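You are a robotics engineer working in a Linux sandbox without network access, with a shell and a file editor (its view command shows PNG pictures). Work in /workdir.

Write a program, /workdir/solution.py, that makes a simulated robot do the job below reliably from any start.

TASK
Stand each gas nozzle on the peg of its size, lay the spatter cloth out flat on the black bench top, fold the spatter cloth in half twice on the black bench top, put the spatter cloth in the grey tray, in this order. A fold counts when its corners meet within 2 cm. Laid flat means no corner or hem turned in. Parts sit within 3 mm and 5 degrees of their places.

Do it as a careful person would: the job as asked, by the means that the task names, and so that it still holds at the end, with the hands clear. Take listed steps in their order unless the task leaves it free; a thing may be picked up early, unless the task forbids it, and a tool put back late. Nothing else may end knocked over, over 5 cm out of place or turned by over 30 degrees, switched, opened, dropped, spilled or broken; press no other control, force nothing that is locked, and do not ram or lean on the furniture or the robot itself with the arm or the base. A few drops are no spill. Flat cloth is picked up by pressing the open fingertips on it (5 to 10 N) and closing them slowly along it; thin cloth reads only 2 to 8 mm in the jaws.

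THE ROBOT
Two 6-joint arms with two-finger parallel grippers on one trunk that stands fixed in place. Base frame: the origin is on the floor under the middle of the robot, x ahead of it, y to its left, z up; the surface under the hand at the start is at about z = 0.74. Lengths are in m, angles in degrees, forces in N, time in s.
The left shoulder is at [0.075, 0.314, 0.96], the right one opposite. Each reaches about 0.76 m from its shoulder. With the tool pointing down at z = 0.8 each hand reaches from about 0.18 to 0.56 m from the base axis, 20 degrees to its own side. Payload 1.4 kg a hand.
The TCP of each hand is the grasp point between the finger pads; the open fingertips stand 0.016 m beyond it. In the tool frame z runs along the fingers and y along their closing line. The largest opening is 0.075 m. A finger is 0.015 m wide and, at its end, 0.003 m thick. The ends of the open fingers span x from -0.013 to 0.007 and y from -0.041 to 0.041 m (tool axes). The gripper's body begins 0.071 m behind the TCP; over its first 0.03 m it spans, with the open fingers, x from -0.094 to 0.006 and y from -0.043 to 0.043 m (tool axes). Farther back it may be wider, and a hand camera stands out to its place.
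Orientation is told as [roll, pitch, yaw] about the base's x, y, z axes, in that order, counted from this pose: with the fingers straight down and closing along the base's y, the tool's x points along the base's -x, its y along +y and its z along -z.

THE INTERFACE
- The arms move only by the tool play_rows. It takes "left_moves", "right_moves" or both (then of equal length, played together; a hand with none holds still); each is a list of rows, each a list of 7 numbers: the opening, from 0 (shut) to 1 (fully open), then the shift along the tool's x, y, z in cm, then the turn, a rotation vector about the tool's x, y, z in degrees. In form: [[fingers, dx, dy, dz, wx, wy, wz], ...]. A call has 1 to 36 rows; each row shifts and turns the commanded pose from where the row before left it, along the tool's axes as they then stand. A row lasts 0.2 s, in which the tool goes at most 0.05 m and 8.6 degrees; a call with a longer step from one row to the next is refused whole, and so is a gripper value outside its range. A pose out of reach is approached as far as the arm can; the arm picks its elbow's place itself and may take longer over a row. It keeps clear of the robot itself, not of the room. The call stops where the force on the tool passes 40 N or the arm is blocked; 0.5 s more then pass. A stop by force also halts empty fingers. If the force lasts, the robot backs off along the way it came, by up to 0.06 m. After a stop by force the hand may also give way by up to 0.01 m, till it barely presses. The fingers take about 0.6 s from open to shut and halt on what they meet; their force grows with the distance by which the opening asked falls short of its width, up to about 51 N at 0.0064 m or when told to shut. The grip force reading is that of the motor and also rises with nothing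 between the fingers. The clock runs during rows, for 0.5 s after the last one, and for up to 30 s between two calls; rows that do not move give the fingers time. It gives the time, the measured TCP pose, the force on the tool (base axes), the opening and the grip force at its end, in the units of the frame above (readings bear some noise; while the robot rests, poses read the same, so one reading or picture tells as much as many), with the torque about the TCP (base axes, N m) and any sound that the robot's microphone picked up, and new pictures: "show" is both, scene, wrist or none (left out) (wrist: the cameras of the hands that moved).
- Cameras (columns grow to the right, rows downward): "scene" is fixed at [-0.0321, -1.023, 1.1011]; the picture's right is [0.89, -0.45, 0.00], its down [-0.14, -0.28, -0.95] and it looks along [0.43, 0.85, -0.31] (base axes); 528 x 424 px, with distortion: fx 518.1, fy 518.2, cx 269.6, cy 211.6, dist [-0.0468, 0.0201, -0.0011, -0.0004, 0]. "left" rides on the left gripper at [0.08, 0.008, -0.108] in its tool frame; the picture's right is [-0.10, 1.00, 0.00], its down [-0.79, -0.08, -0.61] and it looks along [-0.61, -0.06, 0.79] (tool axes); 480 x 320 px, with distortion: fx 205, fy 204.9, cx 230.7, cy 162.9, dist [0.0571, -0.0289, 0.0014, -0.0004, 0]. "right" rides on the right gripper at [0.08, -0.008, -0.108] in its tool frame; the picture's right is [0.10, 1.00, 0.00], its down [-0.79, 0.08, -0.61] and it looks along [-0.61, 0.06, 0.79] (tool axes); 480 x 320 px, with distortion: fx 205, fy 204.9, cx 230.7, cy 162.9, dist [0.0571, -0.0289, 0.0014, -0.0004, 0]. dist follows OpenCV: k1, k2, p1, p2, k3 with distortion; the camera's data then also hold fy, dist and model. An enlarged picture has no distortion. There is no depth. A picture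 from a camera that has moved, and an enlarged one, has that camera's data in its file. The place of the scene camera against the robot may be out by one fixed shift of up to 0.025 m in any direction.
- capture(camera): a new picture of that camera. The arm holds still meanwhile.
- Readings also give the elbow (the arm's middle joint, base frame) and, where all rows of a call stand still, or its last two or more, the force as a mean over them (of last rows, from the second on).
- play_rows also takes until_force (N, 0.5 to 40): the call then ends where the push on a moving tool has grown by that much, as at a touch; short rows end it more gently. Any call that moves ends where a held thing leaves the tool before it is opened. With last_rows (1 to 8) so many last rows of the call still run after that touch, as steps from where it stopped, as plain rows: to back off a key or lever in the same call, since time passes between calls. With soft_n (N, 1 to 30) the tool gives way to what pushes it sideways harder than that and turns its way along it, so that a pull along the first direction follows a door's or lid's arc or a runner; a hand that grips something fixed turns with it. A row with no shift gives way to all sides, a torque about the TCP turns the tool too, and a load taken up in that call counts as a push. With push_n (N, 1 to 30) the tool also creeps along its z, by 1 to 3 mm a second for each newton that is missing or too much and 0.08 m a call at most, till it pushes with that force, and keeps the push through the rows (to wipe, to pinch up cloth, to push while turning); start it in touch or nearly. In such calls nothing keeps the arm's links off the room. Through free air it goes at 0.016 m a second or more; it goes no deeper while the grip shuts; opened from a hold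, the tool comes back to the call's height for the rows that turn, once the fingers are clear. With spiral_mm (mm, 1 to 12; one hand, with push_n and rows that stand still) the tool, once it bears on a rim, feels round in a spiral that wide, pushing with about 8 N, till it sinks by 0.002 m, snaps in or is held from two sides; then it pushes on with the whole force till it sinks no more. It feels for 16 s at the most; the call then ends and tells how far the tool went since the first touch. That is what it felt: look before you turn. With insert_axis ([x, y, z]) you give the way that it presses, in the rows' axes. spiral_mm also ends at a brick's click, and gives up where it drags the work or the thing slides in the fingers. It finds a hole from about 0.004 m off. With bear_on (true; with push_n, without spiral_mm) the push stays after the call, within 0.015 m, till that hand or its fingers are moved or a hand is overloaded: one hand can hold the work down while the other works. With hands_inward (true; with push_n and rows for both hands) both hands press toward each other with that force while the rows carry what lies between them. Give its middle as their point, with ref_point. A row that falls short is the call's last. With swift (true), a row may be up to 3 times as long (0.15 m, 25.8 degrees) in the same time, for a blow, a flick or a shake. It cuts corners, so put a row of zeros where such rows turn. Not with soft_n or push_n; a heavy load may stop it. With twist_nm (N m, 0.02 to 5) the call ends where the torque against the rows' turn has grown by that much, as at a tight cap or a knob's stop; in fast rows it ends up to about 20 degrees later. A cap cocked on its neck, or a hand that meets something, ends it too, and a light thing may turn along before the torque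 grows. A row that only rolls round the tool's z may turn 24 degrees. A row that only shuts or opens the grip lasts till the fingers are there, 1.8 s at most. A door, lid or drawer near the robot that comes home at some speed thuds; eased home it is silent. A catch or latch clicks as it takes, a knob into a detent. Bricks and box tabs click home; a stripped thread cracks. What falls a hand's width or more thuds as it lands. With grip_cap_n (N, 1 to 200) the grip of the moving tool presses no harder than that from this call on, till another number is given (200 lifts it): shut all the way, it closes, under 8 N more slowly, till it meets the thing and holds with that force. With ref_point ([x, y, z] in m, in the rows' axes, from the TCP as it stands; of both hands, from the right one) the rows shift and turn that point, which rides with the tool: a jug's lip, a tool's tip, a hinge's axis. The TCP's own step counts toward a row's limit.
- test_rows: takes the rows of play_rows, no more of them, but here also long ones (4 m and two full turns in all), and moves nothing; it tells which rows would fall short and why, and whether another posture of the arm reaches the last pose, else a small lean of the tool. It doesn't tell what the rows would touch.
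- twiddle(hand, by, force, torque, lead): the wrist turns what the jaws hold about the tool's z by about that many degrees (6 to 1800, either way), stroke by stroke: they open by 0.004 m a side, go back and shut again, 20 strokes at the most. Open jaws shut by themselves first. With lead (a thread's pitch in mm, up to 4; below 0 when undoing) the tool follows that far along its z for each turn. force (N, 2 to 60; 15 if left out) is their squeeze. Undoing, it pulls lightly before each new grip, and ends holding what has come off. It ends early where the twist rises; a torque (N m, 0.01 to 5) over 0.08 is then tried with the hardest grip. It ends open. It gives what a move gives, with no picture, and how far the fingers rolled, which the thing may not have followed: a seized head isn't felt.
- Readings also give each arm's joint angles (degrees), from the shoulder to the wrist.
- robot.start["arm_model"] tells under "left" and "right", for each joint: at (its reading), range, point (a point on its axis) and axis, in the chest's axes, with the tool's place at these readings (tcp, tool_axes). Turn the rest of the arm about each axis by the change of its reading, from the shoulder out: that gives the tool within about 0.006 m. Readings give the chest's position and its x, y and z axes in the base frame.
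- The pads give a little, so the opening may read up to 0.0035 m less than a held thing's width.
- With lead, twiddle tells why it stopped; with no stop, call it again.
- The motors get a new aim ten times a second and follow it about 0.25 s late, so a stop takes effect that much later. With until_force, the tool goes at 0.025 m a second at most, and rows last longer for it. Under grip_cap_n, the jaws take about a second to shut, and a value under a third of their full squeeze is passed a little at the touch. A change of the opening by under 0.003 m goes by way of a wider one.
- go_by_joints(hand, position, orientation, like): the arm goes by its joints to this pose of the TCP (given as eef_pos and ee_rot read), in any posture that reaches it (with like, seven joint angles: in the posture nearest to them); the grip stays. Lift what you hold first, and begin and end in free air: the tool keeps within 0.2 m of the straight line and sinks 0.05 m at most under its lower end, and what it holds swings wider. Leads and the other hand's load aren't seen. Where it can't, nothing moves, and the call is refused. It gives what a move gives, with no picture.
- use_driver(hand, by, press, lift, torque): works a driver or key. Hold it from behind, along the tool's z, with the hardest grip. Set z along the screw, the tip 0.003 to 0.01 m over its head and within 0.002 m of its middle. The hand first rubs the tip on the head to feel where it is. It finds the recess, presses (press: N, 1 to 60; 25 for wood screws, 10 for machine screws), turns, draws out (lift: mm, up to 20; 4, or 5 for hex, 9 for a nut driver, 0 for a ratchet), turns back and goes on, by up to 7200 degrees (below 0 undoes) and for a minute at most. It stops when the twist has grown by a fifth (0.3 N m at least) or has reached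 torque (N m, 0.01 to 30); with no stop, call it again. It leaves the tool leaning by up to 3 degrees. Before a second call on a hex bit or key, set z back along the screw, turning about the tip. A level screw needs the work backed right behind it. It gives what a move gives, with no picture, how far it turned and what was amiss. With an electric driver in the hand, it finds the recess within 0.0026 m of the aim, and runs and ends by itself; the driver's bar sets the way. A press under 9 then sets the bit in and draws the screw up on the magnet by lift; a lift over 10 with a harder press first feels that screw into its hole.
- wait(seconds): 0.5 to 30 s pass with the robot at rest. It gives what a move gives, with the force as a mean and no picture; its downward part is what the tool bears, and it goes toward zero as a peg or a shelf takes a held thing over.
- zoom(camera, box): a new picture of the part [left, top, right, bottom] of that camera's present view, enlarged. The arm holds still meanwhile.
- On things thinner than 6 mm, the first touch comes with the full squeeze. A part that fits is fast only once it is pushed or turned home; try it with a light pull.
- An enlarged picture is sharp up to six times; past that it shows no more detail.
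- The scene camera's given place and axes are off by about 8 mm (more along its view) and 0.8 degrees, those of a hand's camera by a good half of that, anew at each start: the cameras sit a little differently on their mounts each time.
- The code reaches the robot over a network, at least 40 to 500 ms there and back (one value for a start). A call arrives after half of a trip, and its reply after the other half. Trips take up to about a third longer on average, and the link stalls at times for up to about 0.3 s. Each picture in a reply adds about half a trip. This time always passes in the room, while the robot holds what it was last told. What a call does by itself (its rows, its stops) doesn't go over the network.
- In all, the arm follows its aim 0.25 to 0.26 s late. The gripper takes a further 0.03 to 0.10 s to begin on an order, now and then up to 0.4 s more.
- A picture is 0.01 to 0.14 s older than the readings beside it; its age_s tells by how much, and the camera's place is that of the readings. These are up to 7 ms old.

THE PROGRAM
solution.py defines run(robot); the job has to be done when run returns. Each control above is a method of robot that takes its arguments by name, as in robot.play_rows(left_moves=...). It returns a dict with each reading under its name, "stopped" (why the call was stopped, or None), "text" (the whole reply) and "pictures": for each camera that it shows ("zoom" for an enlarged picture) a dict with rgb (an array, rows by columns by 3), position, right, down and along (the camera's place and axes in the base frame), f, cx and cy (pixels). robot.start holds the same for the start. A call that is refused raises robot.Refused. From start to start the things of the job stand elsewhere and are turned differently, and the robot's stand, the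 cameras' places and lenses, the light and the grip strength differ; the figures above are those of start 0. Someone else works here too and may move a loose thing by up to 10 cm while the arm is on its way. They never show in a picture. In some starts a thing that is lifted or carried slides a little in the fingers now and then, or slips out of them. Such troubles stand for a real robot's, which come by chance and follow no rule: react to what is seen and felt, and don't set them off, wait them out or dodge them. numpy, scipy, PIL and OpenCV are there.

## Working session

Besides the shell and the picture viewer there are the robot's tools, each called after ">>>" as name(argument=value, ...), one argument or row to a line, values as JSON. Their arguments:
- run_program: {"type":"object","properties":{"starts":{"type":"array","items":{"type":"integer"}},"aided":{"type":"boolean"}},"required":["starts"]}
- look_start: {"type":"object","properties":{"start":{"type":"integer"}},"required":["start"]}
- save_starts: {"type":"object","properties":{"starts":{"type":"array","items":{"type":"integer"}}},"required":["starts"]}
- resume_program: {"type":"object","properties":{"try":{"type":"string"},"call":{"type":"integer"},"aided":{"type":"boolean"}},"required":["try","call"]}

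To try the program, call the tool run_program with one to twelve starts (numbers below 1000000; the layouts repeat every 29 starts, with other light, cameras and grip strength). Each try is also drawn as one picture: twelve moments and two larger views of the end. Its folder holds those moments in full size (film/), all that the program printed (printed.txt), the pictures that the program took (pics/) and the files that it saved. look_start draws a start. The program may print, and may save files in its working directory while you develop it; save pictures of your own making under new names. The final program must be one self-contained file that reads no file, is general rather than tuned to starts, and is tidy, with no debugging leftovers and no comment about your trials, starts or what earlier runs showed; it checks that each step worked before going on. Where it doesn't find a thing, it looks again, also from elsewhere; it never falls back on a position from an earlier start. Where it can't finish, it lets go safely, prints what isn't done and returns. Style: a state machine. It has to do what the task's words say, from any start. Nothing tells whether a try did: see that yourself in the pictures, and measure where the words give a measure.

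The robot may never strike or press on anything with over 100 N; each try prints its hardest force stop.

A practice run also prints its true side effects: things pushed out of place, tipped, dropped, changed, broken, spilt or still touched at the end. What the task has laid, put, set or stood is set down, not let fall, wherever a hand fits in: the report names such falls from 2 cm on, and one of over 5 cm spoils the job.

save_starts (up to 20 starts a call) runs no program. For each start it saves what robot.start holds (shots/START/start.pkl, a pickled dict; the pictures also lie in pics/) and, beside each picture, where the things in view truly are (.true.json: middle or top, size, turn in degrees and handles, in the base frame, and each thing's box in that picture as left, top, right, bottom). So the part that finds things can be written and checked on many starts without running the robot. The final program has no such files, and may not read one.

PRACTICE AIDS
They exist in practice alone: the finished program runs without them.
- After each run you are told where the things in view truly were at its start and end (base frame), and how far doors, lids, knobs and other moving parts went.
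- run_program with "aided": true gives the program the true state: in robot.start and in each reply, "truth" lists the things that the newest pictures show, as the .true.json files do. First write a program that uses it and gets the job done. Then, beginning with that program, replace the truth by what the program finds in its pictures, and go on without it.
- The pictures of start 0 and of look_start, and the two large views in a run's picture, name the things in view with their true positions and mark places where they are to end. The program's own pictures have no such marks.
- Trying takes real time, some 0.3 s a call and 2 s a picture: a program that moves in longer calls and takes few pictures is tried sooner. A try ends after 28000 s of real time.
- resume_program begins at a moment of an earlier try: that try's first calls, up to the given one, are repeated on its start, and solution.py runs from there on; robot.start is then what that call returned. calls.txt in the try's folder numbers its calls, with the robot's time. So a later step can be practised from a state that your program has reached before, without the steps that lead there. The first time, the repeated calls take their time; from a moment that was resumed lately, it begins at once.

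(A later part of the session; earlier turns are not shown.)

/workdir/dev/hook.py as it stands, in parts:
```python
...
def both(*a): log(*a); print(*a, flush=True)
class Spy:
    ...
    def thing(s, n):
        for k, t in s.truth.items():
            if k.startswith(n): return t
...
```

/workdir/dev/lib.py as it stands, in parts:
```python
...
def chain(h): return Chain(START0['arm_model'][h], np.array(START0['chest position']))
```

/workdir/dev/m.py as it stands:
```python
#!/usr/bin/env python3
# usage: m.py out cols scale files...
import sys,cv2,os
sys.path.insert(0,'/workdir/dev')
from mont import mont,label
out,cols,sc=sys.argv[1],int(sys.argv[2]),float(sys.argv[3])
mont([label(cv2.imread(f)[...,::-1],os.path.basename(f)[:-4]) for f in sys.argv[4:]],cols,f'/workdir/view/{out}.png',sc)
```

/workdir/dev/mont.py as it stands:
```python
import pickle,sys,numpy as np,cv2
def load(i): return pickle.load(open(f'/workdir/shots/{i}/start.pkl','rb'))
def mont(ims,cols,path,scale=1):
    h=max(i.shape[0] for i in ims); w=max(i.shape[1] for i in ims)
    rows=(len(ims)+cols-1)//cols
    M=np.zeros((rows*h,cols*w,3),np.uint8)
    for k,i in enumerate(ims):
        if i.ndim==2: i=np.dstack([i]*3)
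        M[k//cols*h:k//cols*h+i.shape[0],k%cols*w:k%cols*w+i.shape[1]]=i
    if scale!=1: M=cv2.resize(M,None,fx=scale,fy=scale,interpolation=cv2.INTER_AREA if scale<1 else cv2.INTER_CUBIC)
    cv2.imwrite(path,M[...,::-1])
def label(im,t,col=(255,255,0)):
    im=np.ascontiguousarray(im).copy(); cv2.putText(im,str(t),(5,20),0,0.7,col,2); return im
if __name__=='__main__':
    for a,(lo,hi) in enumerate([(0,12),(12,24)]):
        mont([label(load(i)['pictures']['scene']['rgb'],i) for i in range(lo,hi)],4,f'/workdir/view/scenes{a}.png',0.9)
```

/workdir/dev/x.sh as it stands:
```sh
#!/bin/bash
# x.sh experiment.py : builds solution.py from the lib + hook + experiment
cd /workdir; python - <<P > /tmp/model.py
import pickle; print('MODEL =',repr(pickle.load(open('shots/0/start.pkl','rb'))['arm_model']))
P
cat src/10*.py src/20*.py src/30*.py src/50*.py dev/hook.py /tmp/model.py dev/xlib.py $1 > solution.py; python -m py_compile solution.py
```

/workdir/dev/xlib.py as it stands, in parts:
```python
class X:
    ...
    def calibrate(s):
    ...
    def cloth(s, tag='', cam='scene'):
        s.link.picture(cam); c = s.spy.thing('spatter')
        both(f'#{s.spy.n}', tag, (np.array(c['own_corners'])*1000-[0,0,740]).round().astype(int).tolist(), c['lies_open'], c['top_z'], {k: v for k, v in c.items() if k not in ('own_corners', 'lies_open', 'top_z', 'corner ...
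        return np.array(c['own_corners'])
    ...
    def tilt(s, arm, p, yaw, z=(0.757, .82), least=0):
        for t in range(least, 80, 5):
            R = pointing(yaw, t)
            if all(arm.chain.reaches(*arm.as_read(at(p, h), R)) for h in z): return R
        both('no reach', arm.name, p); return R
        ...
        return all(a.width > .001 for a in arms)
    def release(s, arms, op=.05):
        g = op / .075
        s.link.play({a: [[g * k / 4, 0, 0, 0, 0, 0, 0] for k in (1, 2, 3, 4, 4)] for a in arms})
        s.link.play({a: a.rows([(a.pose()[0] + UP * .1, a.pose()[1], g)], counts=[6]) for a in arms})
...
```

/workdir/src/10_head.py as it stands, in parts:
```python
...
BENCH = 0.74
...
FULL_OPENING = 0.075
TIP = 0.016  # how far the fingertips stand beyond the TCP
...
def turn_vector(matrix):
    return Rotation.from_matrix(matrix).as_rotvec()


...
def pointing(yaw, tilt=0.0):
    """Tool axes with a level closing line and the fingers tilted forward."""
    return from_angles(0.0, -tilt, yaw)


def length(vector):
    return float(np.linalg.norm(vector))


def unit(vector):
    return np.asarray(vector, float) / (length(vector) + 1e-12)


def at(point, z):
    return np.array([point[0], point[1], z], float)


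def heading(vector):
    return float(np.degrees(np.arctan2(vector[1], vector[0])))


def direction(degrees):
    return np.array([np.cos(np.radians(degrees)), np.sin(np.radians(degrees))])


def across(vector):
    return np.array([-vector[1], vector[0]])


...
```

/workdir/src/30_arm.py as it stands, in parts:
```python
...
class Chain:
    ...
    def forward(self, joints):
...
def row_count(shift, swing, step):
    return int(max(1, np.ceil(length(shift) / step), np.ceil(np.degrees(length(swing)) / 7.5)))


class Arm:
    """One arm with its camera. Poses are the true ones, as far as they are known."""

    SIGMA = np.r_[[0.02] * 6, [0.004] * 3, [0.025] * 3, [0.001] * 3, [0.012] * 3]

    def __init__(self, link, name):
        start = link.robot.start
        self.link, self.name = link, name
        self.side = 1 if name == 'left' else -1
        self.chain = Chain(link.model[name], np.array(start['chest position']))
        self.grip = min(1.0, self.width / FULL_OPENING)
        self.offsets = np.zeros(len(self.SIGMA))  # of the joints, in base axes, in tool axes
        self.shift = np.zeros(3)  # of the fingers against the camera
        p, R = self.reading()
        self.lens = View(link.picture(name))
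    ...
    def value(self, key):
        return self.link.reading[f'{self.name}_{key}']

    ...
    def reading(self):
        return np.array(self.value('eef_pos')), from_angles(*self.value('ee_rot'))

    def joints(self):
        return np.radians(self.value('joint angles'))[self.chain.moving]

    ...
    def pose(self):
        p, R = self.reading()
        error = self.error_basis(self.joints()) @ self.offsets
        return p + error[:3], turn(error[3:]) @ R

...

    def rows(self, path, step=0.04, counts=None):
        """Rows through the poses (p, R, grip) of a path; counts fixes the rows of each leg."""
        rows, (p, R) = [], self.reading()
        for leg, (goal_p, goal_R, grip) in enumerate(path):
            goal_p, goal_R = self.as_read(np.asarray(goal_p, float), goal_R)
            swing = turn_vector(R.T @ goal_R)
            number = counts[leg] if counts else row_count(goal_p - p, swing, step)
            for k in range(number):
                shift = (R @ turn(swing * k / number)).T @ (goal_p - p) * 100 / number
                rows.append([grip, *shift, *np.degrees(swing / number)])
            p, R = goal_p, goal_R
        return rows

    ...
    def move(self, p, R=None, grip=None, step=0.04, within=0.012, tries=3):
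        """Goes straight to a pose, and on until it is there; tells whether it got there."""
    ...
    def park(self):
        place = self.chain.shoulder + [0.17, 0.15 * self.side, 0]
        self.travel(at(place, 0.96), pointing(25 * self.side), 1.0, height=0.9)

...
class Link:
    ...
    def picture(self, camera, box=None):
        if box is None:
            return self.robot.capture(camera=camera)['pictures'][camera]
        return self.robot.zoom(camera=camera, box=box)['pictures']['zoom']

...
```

View /workdir/view/a.png

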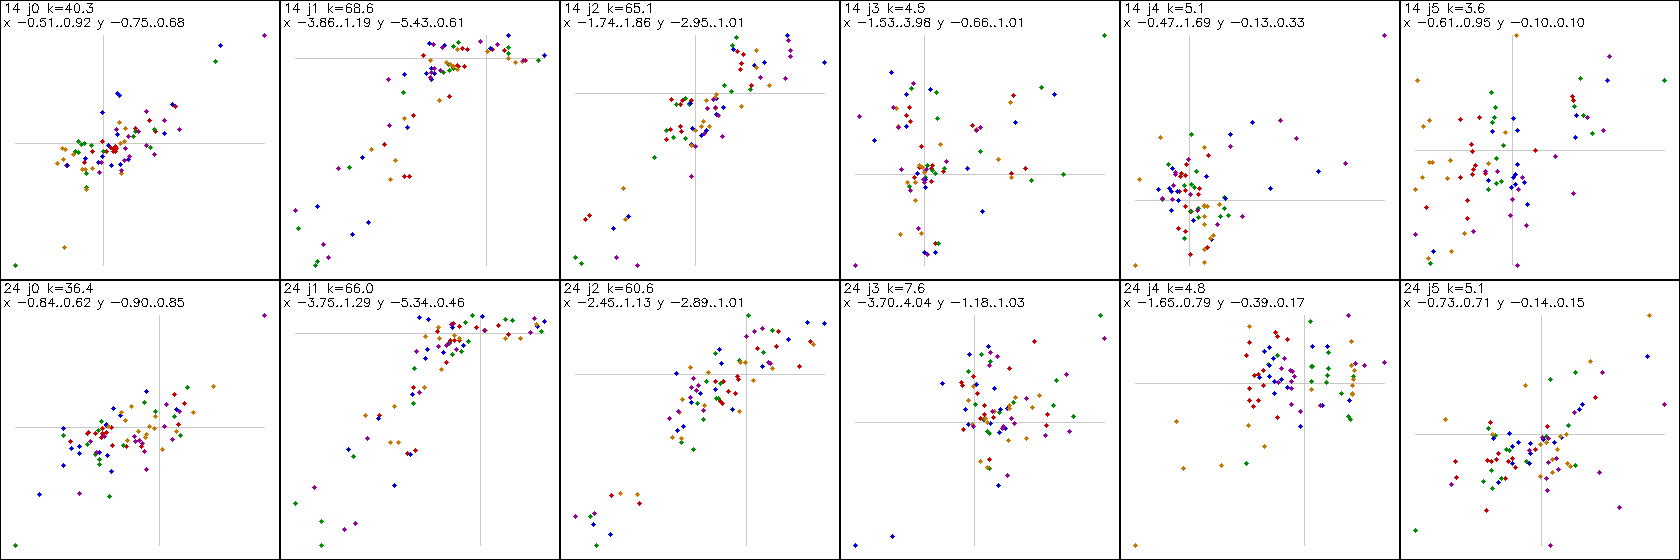

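```bash
cd /workdir; cat > src/40_hands.py <<'E'


# ---------------------------------------------------------------- handling cloth

STILL = [0.0] * 6


def tips_at(place, height, R):
    """The TCP pose that puts the fingertips this high over a place on the bench."""
    return at(place, BENCH + height) - R[:, 2] * TIP, R


class Hands:
    """One or two arms that move in step."""

    def __init__(self, *arms):
        self.arms, self.link = arms, arms[0].link

    def follow(self, legs, grip, step=0.03, **options):
        """Goes through legs of one pose for each arm."""
        counts, last = [], [arm.pose() for arm in self.arms]
        for leg in legs:
            counts.append(max(row_count(p - p0, turn_vector(R0.T @ R), step)
                              for (p0, R0), (p, R) in zip(last, leg)))
            last = leg
        return self.link.play({arm: arm.rows([(*leg[k], grip) for leg in legs], counts=counts)
                               for k, arm in enumerate(self.arms)}, **options)

    def nudge(self, changes, grip, count):
        """Rows that shift and turn each arm's command by a small change (base axes)."""
        moves = {}
        for arm, change in zip(self.arms, changes):
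            R = arm.reading()[1]
            moves[arm] = [[grip, *(R.T @ change[:3] * 100 / count),
                           *np.degrees(R.T @ change[3:] / count)]] * count
        return moves

    def play(self, *parts):
        return self.link.play({arm: sum((part[arm] for part in parts), []) for arm in self.arms})

    def grips(self, values):
        return {arm: [[value, *STILL] for value in values] for arm in self.arms}

    def holding(self):
        return [arm.width > 0.0009 for arm in self.arms]

    def pinch(self, goals, opening=0.045, force=8.0, top=0.002):
        """Presses the open fingertips on the cloth at (place, axes) and shuts them along it."""
        grip = opening / FULL_OPENING
        for height, step in ((0.04, 0.03), (0.012, 0.015), (0.012, 0.015)):
            self.follow([[tips_at(place, top + height, R) for place, R in goals]], grip, step)
        gaps = []
        for arm, (place, R) in zip(self.arms, goals):
            gaps.append(np.r_[tips_at(place, top, R)[0] - arm.pose()[0], arm.levelling()])
        presses = [arm.yielding(force) for arm in self.arms]
        self.play(self.nudge(gaps, grip, 4), self.nudge(presses, grip, 6), self.grips([grip] * 2))
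        for _ in range(3):
            changes = [arm.yielding(np.clip(force - arm.value('ft_force')[2], -6, 6))
                       + np.r_[0, 0, 0, arm.levelling()] for arm in self.arms]
            if all(abs(force - arm.value('ft_force')[2]) < 2.0 and length(arm.levelling()) < 0.009
                   for arm in self.arms):
                break
            self.play(self.nudge(changes, grip, 3), self.grips([grip] * 2))
        self.before = [(arm.pose(), arm.value('ft_force')) for arm in self.arms]
        count = int(opening / 0.0045)
        shutting = self.grips([grip * k / count for k in range(count - 1, -1, -1)] + [0.0] * 2)
        self.stop = self.play(shutting, self.nudge([-press for press in presses], 0.0, 3))
        if self.stop:
            self.play(self.grips([0.0] * 2))
        return all(self.holding())

    def let_go(self, opening=0.05, away=(0, 0, 0.1)):
        grip = opening / FULL_OPENING
        self.play(self.grips([grip * share for share in (0.25, 0.5, 0.75, 1, 1)]))
        self.follow([[(arm.pose()[0] + away, arm.pose()[1]) for arm in self.arms]], grip, 0.02)
E
python - <<'E'
s=open('/workdir/src/30_arm.py').read()
s=s.replace('''    def rows(self, path''','''    def yielding(self, force):
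        """The change of the command that makes the tool press down where it stands."""
        jacobian = self.chain.forward(self.joints())[2]
        return -force * (jacobian / self.STIFFNESS) @ jacobian[2]

    def levelling(self):
        """The turn that brings both fingertips to the same height."""
        closing = self.pose()[1][:, 1]
        return np.cross(closing, unit(at(closing, 0)))

    def rows(self, path''')
s=s.replace('''[0.012] * 3]

''','''[0.012] * 3]
    STIFFNESS = np.array([80.0, 80.0, 80.0, 10.0, 10.0, 10.0])  # of the joints, N m per radian

''')
open('/workdir/src/30_arm.py','w').write(s)
s=open('/workdir/dev/xlib.py').read()
s=s.replace('''    def release(s''','''    def grab(s, arms, goals, **kw):
        H = Hands(*arms)
        H.follow([[tips_at(p, .1, R) for p, R in goals]], .6, .045)
        ok = H.pinch(goals, **kw)
        for a, ((P, Q), F), (p, R) in zip(arms, H.before, goals):
            both('pinch', a.name, a.width, a.value('finger_force'), 'tip', ((P + Q[:, 2] * TIP - at(p, BENCH)) * 1000).round(), 'roll', round(np.degrees(Q[2, 1]), 1), F, 'moved', ((a.pose()[0] - P) * 1000).round(), H.stop and H.stop[:20])
        return ok
    def release(s''')
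open('/workdir/dev/xlib.py','w').write(s)
E
sed -i 's#src/30\*.py#src/30*.py src/40*.py#' dev/x.sh
cat > dev/x5.py <<'E'
def rect(c):
    order = sorted(c, key=lambda a: a[0]); nr, nl = sorted(order[:2], key=lambda a: a[1]); fr, fl = sorted(order[2:], key=lambda a: a[1])
    return nr, nl, fr, fl
def flatten(x):
    L, R = x.L, x.R; H = Hands(L, R)
    c = x.cloth('start')[:, :2]
    bx, by = x.spy.thing('black')['top'][:2]
    u = unit(c[3] - c[0]); v = across(u)
    p, yaw = c[0] + u * .028 + v * .012, heading(-v)
    RL = x.tilt(L, p, yaw)
    if not x.grab([L], [(p, RL)], opening=.04, top=.004): return
    q = p + v * .1 + [0, .03]
    L.play(L.rows([(at(p, .83), RL, 0), (at(q, .87), pointing(-45, 20), 0)], .02))
    h = heading(c[3] - c[1]) + 37.3; u = direction(h); v = -across(u)
    p = c[1] + u * .028 + v * .010
    RR = x.tilt(R, p, h - 90)
    if not x.grab([R], [(p, RR)], opening=.04): return
    R.move(at(p, .82), RR, step=.015, tries=1)
    y0 = by + .005; w = .183; xn = max(.215, bx - .325); xt = xn + .385
    def pair(xx, h, t): return (tips_at([xx, y0 + w], h, pointing(0, t)), tips_at([xx, y0 - w], h, pointing(0, t)))
    H.follow([pair(xn + .15, .24, 25), pair(xn + .22, .38, 55), pair(xt, .38, 80)], 0); x.cloth('up')
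    H.follow([pair(xt, .335, 75), pair(xt - .15, .21, 45), pair(xn + .09, .08, 15), pair(xn + .03, .025, 0), pair(xn + .012, .008, 0)], 0, .02); x.cloth('down'); x.link.picture('left'); x.link.picture('right')
    H.let_go(); x.link.picture('left'); x.link.picture('right')
    return x.cloth('flat')[:, :2]
def fold1(x, c):
    L, R = x.L, x.R; H = Hands(L, R)
    nr, nl, fr, fl = rect(c)
    e = unit(fl - fr); d = -across(e); yaw = heading(d)
    pl, pr = fl - e * .028 - d * .010, fr + e * .028 - d * .010
    if not x.grab([L, R], [(pl, pointing(yaw, 30)), (pr, pointing(yaw, 30))], opening=.04): return
    tl, tr = nl - e * .036 + d * .010, nr + e * .036 + d * .010
    legs = []
    for s, h, t in ((.03, .04, 30), (.2, .11, 25), (.5, .15, 15), (.8, .10, 0), (.96, .035, -5), (1, .012, -5)):
        legs.append((tips_at(pl + s * (tl - pl), h, pointing(yaw, t)), tips_at(pr + s * (tr - pr), h, pointing(yaw, t))))
    H.follow(legs, 0, .02); H.follow(legs[-1:], 0); x.cloth('fold1 down'); x.link.picture('left'); x.link.picture('right')
    H.let_go(); x.link.picture('left'); x.link.picture('right')
    return x.cloth('fold1')
def go(x):
    x.calibrate(); x.R.park()
    c = flatten(x)
    if c is not None and x.spy.thing('spatter')['lies_open'] > .9: fold1(x, c)
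    x.L.park(); x.R.park()
E
dev/x.sh dev/x5.py
```

```text
(no output)
```

>>> run_program(
  starts=[1,14,24],
  aided=true,
)

```text
start 1: the program ran to its end; ended at 103 s after 38 calls; force stops 0; side effects: none; picture: runs/018_start1/film.png
truly, at the start (base frame, m): ten millimetre gas nozzle middle [0.388, 0.447, 0.756], turned -37.0 degrees; thirteen millimetre gas nozzle middle [0.467, 0.362, 0.758], turned -84.0 degrees; sixteen millimetre gas nozzle middle [0.412, 0.398, 0.759], turned -49.0 degrees; nineteen millimetre gas nozzle middle [0.491, 0.42, 0.761], turned -2.0 degrees; twenty-two millimetre gas nozzle middle [0.573, 0.395, 0.762], turned 152.0 degrees; twenty-five millimetre gas nozzle middle [0.499, 0.472, 0.763], turned 113.0 degrees; spatter cloth middle [0.43, 0.041, 0.745], its own corners [[0.397, 0.009, 0.744], [0.306, -0.185, 0.741], [0.324, -0.053, 0.742], [0.591, 0.266, 0.765]], 51% lying open; black bench top top [0.55, 0.02, 0.74], turned -90.0 degrees; grey tray top [0.436, -0.385, 0.744], turned -109.0 degrees
truly, at the end (base frame, m): ten millimetre gas nozzle middle [0.388, 0.447, 0.756], turned -37.0 degrees; thirteen millimetre gas nozzle middle [0.467, 0.362, 0.758], turned -84.0 degrees; sixteen millimetre gas nozzle middle [0.412, 0.398, 0.759], turned -49.0 degrees; nineteen millimetre gas nozzle middle [0.491, 0.42, 0.761], turned -2.0 degrees; twenty-two millimetre gas nozzle middle [0.573, 0.395, 0.762], turned 152.0 degrees; twenty-five millimetre gas nozzle middle [0.499, 0.472, 0.763], turned 113.0 degrees; spatter cloth middle [0.397, -0.007, 0.743], its own corners [[0.206, 0.207, 0.741], [0.254, -0.226, 0.741], [0.579, -0.214, 0.741], [0.556, 0.203, 0.741]], 93% lying open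; black bench top top [0.55, 0.02, 0.74], turned -90.0 degrees; grey tray top [0.436, -0.385, 0.744], turned -109.0 degrees; grey tray middle [0.436, -0.385, 0.757], turned -109.0 degrees
#4 start [[397, 9, 4], [306, -185, 1], [324, -53, 2], [591, 266, 25]] 0.51 0.768 {}
pinch left 0.0025 27.0 tip [-1.  0.  2.] roll -0.1 [-1.4, 0.3, 9.5] moved [1. 2. 2.] stopped in row 4 (le
pinch right 0.0029 14.9 tip [-1. -1.  0.] roll -0.3 [-1.6, 0.6, 7.0] moved [-0.  0.  1.] None
#21 up [[615, 191, 403], [611, -159, 376], [623, -210, 125], [580, 216, 102]] 0.14 1.163 {}
#23 down [[273, 188, 2], [245, -160, 1], [558, -181, 1], [525, 258, 1]] 0.86 0.768 {}
#30 flat [[180, 231, -10], [232, -192, 1], [558, -180, 1], [524, 258, 1]] 0.98 0.758 {}
pinch left 0.0 39.8 tip [-2.  0. -0.] roll -0.1 [-0.6, -1.2, 9.9] moved [3. 1. 1.] None
pinch right 0.0025 14.6 tip [-4. -1. -1.] roll -0.2 [-0.3, 0.9, 8.1] moved [3. 1. 2.] None
real 386

start 14: the program ran to its end; ended at 46 s after 19 calls; force stops 0; side effects: none; picture: runs/018_start14/film.png
truly, at the start (base frame, m): ten millimetre gas nozzle middle [0.405, 0.496, 0.756], turned 58.0 degrees; thirteen millimetre gas nozzle middle [0.295, 0.395, 0.758], turned -3.0 degrees; sixteen millimetre gas nozzle middle [0.34, 0.44, 0.759], turned -85.0 degrees; nineteen millimetre gas nozzle middle [0.488, 0.425, 0.761], turned 105.0 degrees; twenty-two millimetre gas nozzle middle [0.538, 0.446, 0.762], turned 90.0 degrees; twenty-five millimetre gas nozzle middle [0.411, 0.404, 0.763], turned 34.0 degrees; spatter cloth middle [0.346, 0.026, 0.745], its own corners [[0.308, 0.0, 0.744], [0.187, -0.177, 0.741], [0.226, -0.05, 0.742], [0.541, 0.222, 0.765]], 52% lying open; black bench top top [0.5, 0.02, 0.74],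 turned -90.0 degrees; grey tray top [0.422, -0.388, 0.744], turned -93.0 degrees; wide bush middle [0.345, 0.84, 0.757], turned -90.0 degrees; corner boss middle [0.4, 0.84, 0.757], turned -90.0 degrees; wide bush middle [0.345, 0.89, 0.757], turned -90.0 degrees
truly, at the end (base frame, m): ten millimetre gas nozzle middle [0.405, 0.496, 0.756], turned 58.0 degrees; thirteen millimetre gas nozzle middle [0.295, 0.395, 0.758], turned -3.0 degrees; sixteen millimetre gas nozzle middle [0.34, 0.44, 0.759], turned -85.0 degrees; nineteen millimetre gas nozzle middle [0.488, 0.425, 0.761], turned 105.0 degrees; twenty-two millimetre gas nozzle middle [0.538, 0.446, 0.762], turned 90.0 degrees; twenty-five millimetre gas nozzle middle [0.411, 0.404, 0.763], turned 34.0 degrees; spatter cloth middle [0.331, 0.036, 0.746], its own corners [[0.251, 0.114, 0.759], [0.191, -0.175, 0.741], [0.227, -0.047, 0.742], [0.491, 0.245, 0.763]], 60% lying open; black bench top top [0.5, 0.02, 0.74], turned -90.0 degrees; grey tray top [0.422, -0.388, 0.744], turned -93.0 degrees; grey tray middle [0.422, -0.388, 0.757], turned -93.0 degrees
#4 start [[308, 0, 4], [187, -177, 1], [226, -50, 2], [541, 222, 25]] 0.52 0.768 {}
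pinch left 0.0022 51.5 tip [-2.  2.  0.] roll -0.0 [0.2, 0.8, 8.5] moved [-1.  0.  2.] None
pinch right 0.0 39.4 tip [-0. -0.  2.] roll -0.0 [-0.1, 1.2, 8.2] moved [-1. -1.  0.] None
real 174

start 24: the program ran to its end; ended at 103 s after 49 calls; force stops 0; side effects: none; picture: runs/018_start24/film.png
truly, at the start (base frame, m): ten millimetre gas nozzle middle [0.445, 0.476, 0.756], turned -54.0 degrees; thirteen millimetre gas nozzle middle [0.465, 0.385, 0.758], turned 42.0 degrees; sixteen millimetre gas nozzle middle [0.304, 0.328, 0.759], turned -142.0 degrees; nineteen millimetre gas nozzle middle [0.616, 0.382, 0.761], turned 107.0 degrees; twenty-two millimetre gas nozzle middle [0.546, 0.419, 0.762], turned 110.0 degrees; twenty-five millimetre gas nozzle middle [0.381, 0.366, 0.763], turned -153.0 degrees; spatter cloth middle [0.501, -0.042, 0.745], its own corners [[0.464, -0.07, 0.744], [0.352, -0.252, 0.741], [0.384, -0.123, 0.742], [0.686, 0.163, 0.765]], 52% lying open; black bench top top [0.6, -0.03, 0.74], turned -90.0 degrees; grey tray top [0.484, -0.429, 0.744], turned -70.0 degrees; grey tray middle [0.484, -0.429, 0.757], turned -70.0 degrees; wide bush middle [0.445, 0.79, 0.757], turned -90.0 degrees
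truly, at the end (base frame, m): ten millimetre gas nozzle middle [0.445, 0.476, 0.756], turned -54.0 degrees; thirteen millimetre gas nozzle middle [0.465, 0.385, 0.758], turned 42.0 degrees; sixteen millimetre gas nozzle middle [0.304, 0.328, 0.759], turned -142.0 degrees; nineteen millimetre gas nozzle middle [0.616, 0.382, 0.761], turned 107.0 degrees; twenty-two millimetre gas nozzle middle [0.546, 0.419, 0.762], turned 110.0 degrees; twenty-five millimetre gas nozzle middle [0.381, 0.366, 0.763], turned -153.0 degrees; spatter cloth middle [0.318, -0.03, 0.743], its own corners [[0.234, 0.187, 0.735], [0.272, -0.236, 0.741], [0.322, -0.239, 0.744], [0.243, 0.17, 0.749]], 45% lying open; black bench top top [0.6, -0.03, 0.74], turned -90.0 degrees; grey tray top [0.484, -0.429, 0.744], turned -70.0 degrees; grey tray middle [0.484, -0.429, 0.757], turned -70.0 degrees; wide bush middle [0.445, 0.79, 0.757], turned -90.0 degrees
#4 start [[464, -70, 4], [352, -252, 1], [384, -123, 2], [686, 163, 25]] 0.52 0.768 {}
pinch left 0.0024 49.4 tip [-2.  1.  2.] roll 0.1 [-0.7, 1.9, 9.4] moved [-1. -4.  3.] None
pinch right 0.0024 50.1 tip [ 2. -1. -2.] roll 0.0 [-0.6, 0.2, 6.6] moved [-1. -2.  1.] None
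#21 up [[679, 157, 390], [654, -214, 373], [644, -288, 178], [717, 132, 103]] 0.18 1.174 {}
#23 down [[330, 164, 2], [297, -216, 5], [592, -252, 11], [588, 186, 1]] 0.87 0.77 {}
#30 flat [[238, 178, 0], [291, -240, 1], [592, -252, 11], [588, 186, 1]] 0.93 0.766 {}
pinch left 0.002 50.3 tip [ 3. -1.  1.] roll -0.2 [-0.9, 0.0, 6.9] moved [ 7. -8.  4.] None
pinch right 0.0015 50.2 tip [-2. -0. -3.] roll -0.1 [-0.6, -0.4, 7.4] moved [4. 3. 3.] None
#40 fold1 down [[233, 187, -3], [271, -235, 1], [309, -213, 3], [251, 155, 10]] 0.43 0.778 {}
#47 fold1 [[234, 187, -5], [272, -236, 1], [322, -239, 4], [243, 170, 9]] 0.45 0.761 {}
real 399
```

```bash
cd /workdir/runs; ../dev/m.py a 4 0.8 $(ls 018_start1/pics/*.png | tail -n 6) 018_start1/film/11*.png 018_start14/film/11*.png $(ls 018_start24/pics/*.png | tail -n 12); grep -h "out of reach" 018_start*/log.txt | cut -c1-420 | head -5; grep "^#[6-9] \|^#1[0-9] " 018_start14/log.txt | cut -c1-200
```

```text
#6 t=8.7 play_rows {'left_moves': 2} | l [0.3294, 0.0175, 0.8055] [-1.4, -2.3, -48.0] F[0.6, -0.6, 1.2] w0.04 0.1
#7 t=10.1 play_rows {'left_moves': 3} | l [0.3273, 0.0196, 0.776] [-1.4, -2.1, -48.2] F[1.6, -1.0, 0.4] w0.04 0.1
#8 t=11.1 play_rows {'left_moves': 1} | l [0.326, 0.0214, 0.7721] [-1.5, -1.4, -48.3] F[-1.1, 0.3, 1.1] w0.04 0.1
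#9 t=14.3 play_rows {'left_moves': 12} | l [0.3267, 0.021, 0.7586] [-1.4, -0.7, -48.5] F[0.2, 0.8, 8.5] w0.04 0.1
#10 t=20.2 play_rows {'left_moves': 13} | l [0.3255, 0.0215, 0.7603] [-1.7, -0.3, -48.7] F[1.5, -0.9, 1.2] w0.0022 51.5
#11 t=23.2 play_rows {'left_moves': 11} | l [0.2601, 0.1224, 0.8723] [-0.6, -21.9, -46.9] F[1.5, -2.5, 0.7] w0.0022 50.6
#12 t=25.6 play_rows {'right_moves': 8} | r [0.202, -0.149, 0.8593] [3.0, 1.7, -7.2] F[-1.2, -1.4, 0.1] w0.045 0.0
#13 t=26.9 play_rows {'right_moves': 2} | r [0.2093, -0.1438, 0.8016] [3.3, 1.4, -7.3] F[0.1, 0.7, 1.0] w0.04 0.0
#14 t=28.3 play_rows {'right_moves': 3} | r [0.2059, -0.1465, 0.7711] [2.6, 2.0, -7.3] F[0.9, -0.6, 0.6] w0.04 0.1
#15 t=29.4 play_rows {'right_moves': 1} | r [0.2052, -0.1468, 0.7711] [2.5, 2.0, -7.3] F[-0.4, 0.2, 0.6] w0.04 0.1
#16 t=32.6 play_rows {'right_moves': 12} | r [0.2059, -0.1471, 0.7597] [2.6, 1.7, -7.5] F[-0.1, 1.2, 8.2] w0.0398 0.0
#17 t=39.4 play_rows {'right_moves': 13} | r [0.2045, -0.1485, 0.7598] [2.5, 2.1, -7.4] F[0.6, 0.7, 3.8] w0.0 39.4
#18 t=42.5 play_rows {'left_moves': 11} | l [0.2367, 0.4551, 0.9613] [-0.7, -2.3, 22.8] F[-0.8, -1.8, -0.9] w0.0749 0.0
#19 t=45.6 play_rows {'right_moves': 11} | r [0.231, -0.4511, 0.9588] [1.2, 0.9, -28.6] F[-0.6, 1.5, -2.0] w0.0749 0.1
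```

View /workdir/view/a.png

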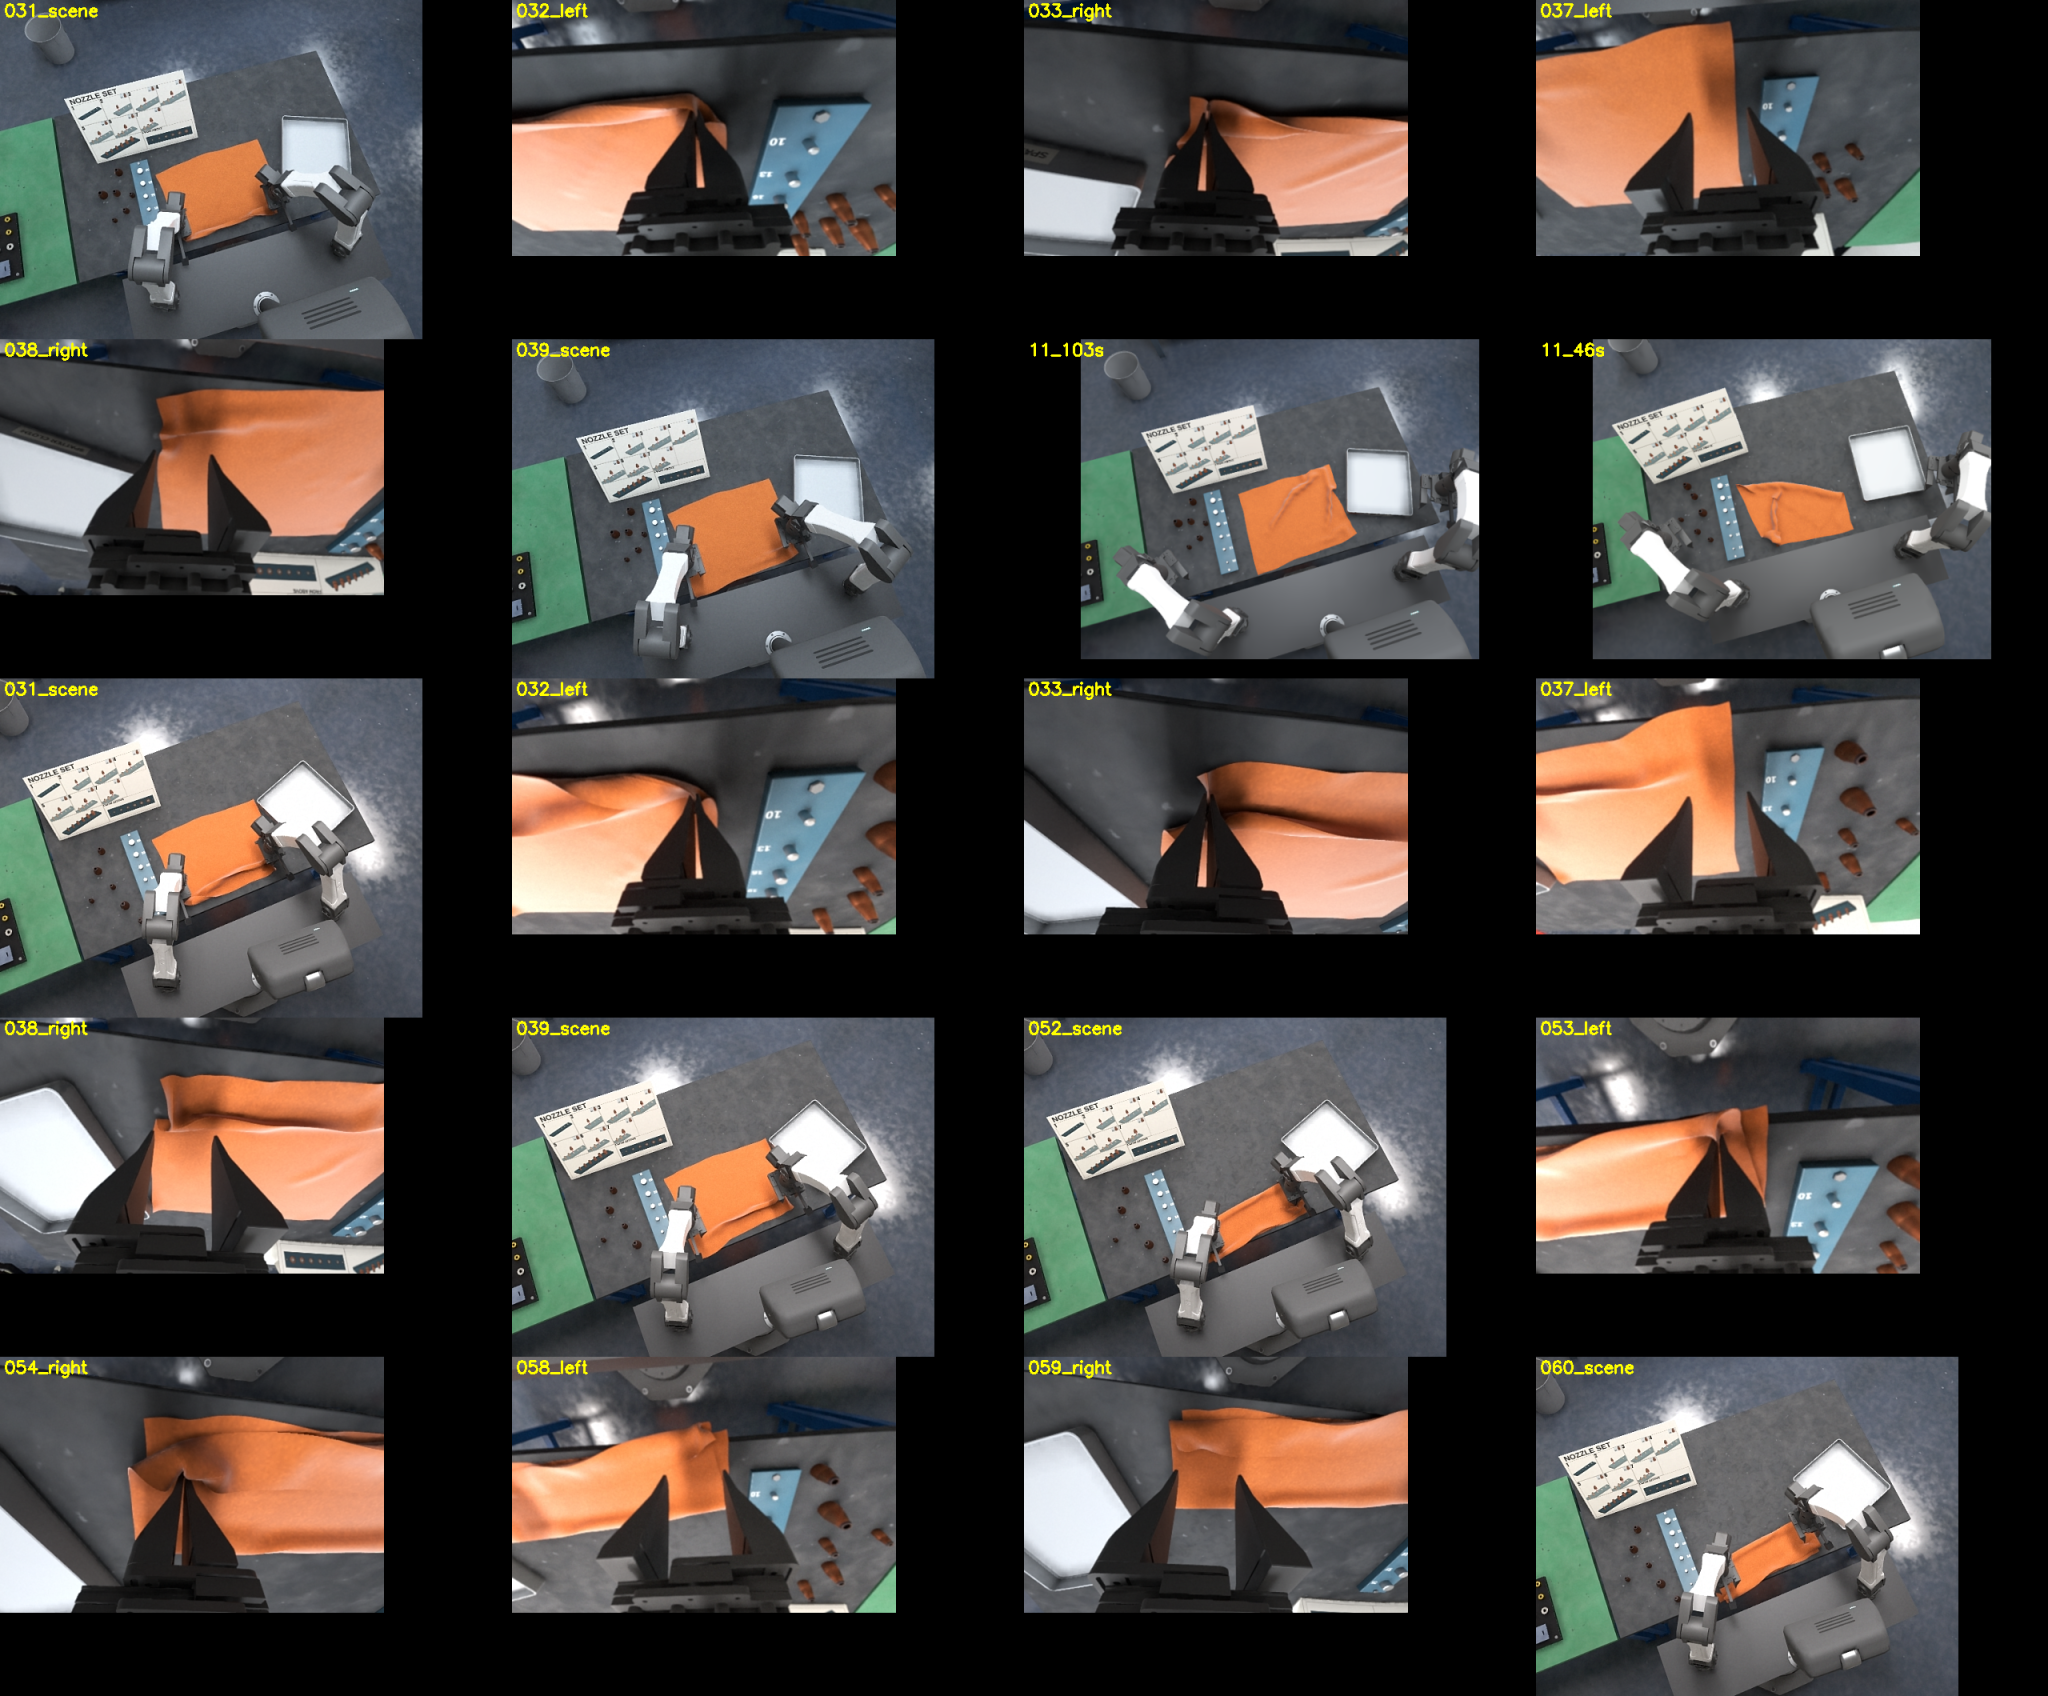

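```bash
cd /workdir; ls; ls src dev runs; wc -l src/* dev/*.py
```

```text
__pycache__
dev
pics
runs
shots
solution.py
src
start0
view
dev:
base.py
cal1.py
cal2.py
cal21.pkl
cal3.pkl
cal3.py
cal4.py
cal5.py
cal6.py
cal7.py
cal8.py
cal9.py
cals
e1.py
e2.py
e3.py
fit0.py
hook.py
last.sh
lib.py
m.py
mont.py
plot.py
st1.py
summ.py
vis.py
x.sh
x1.py
x2.py
x3.py
x4.py
x5.py
x6.py
xlib.py

runs:
002_start1
004_start21
005_start21
006_start21
007_start21
008_start15
008_start18
008_start7
009_start1
009_start24
010_start1
010_start14
010_start25
011_start14
011_start21
011_start27
012_start1
012_start14
012_start25
013_start1
013_start14
013_start24
014_start14
015_start1
015_start14
015_start24
016_start14
016_start24
017_start14
017_start24
018_start1
018_start14
018_start24

src:
10_head.py
20_vision.py
30_arm.py
40_hands.py
50_survey.py
   90 src/10_head.py
  362 src/20_vision.py
  306 src/30_arm.py
   75 src/40_hands.py
   73 src/50_survey.py
   96 dev/base.py
   17 dev/cal1.py
   35 dev/cal2.py
   32 dev/cal3.py
   14 dev/cal4.py
   14 dev/cal5.py
   27 dev/cal6.py
   13 dev/cal7.py
   43 dev/cal8.py
   44 dev/cal9.py
   12 dev/e1.py
   12 dev/e2.py
   27 dev/e3.py
   84 dev/fit0.py
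   52 dev/hook.py
    7 dev/lib.py
    7 dev/m.py
   16 dev/mont.py
    9 dev/plot.py
   14 dev/st1.py
   16 dev/summ.py
   61 dev/vis.py
   25 dev/x1.py
   15 dev/x2.py
    8 dev/x3.py
   18 dev/x4.py
   42 dev/x5.py
   18 dev/x6.py
   76 dev/xlib.py
 1760 total
```

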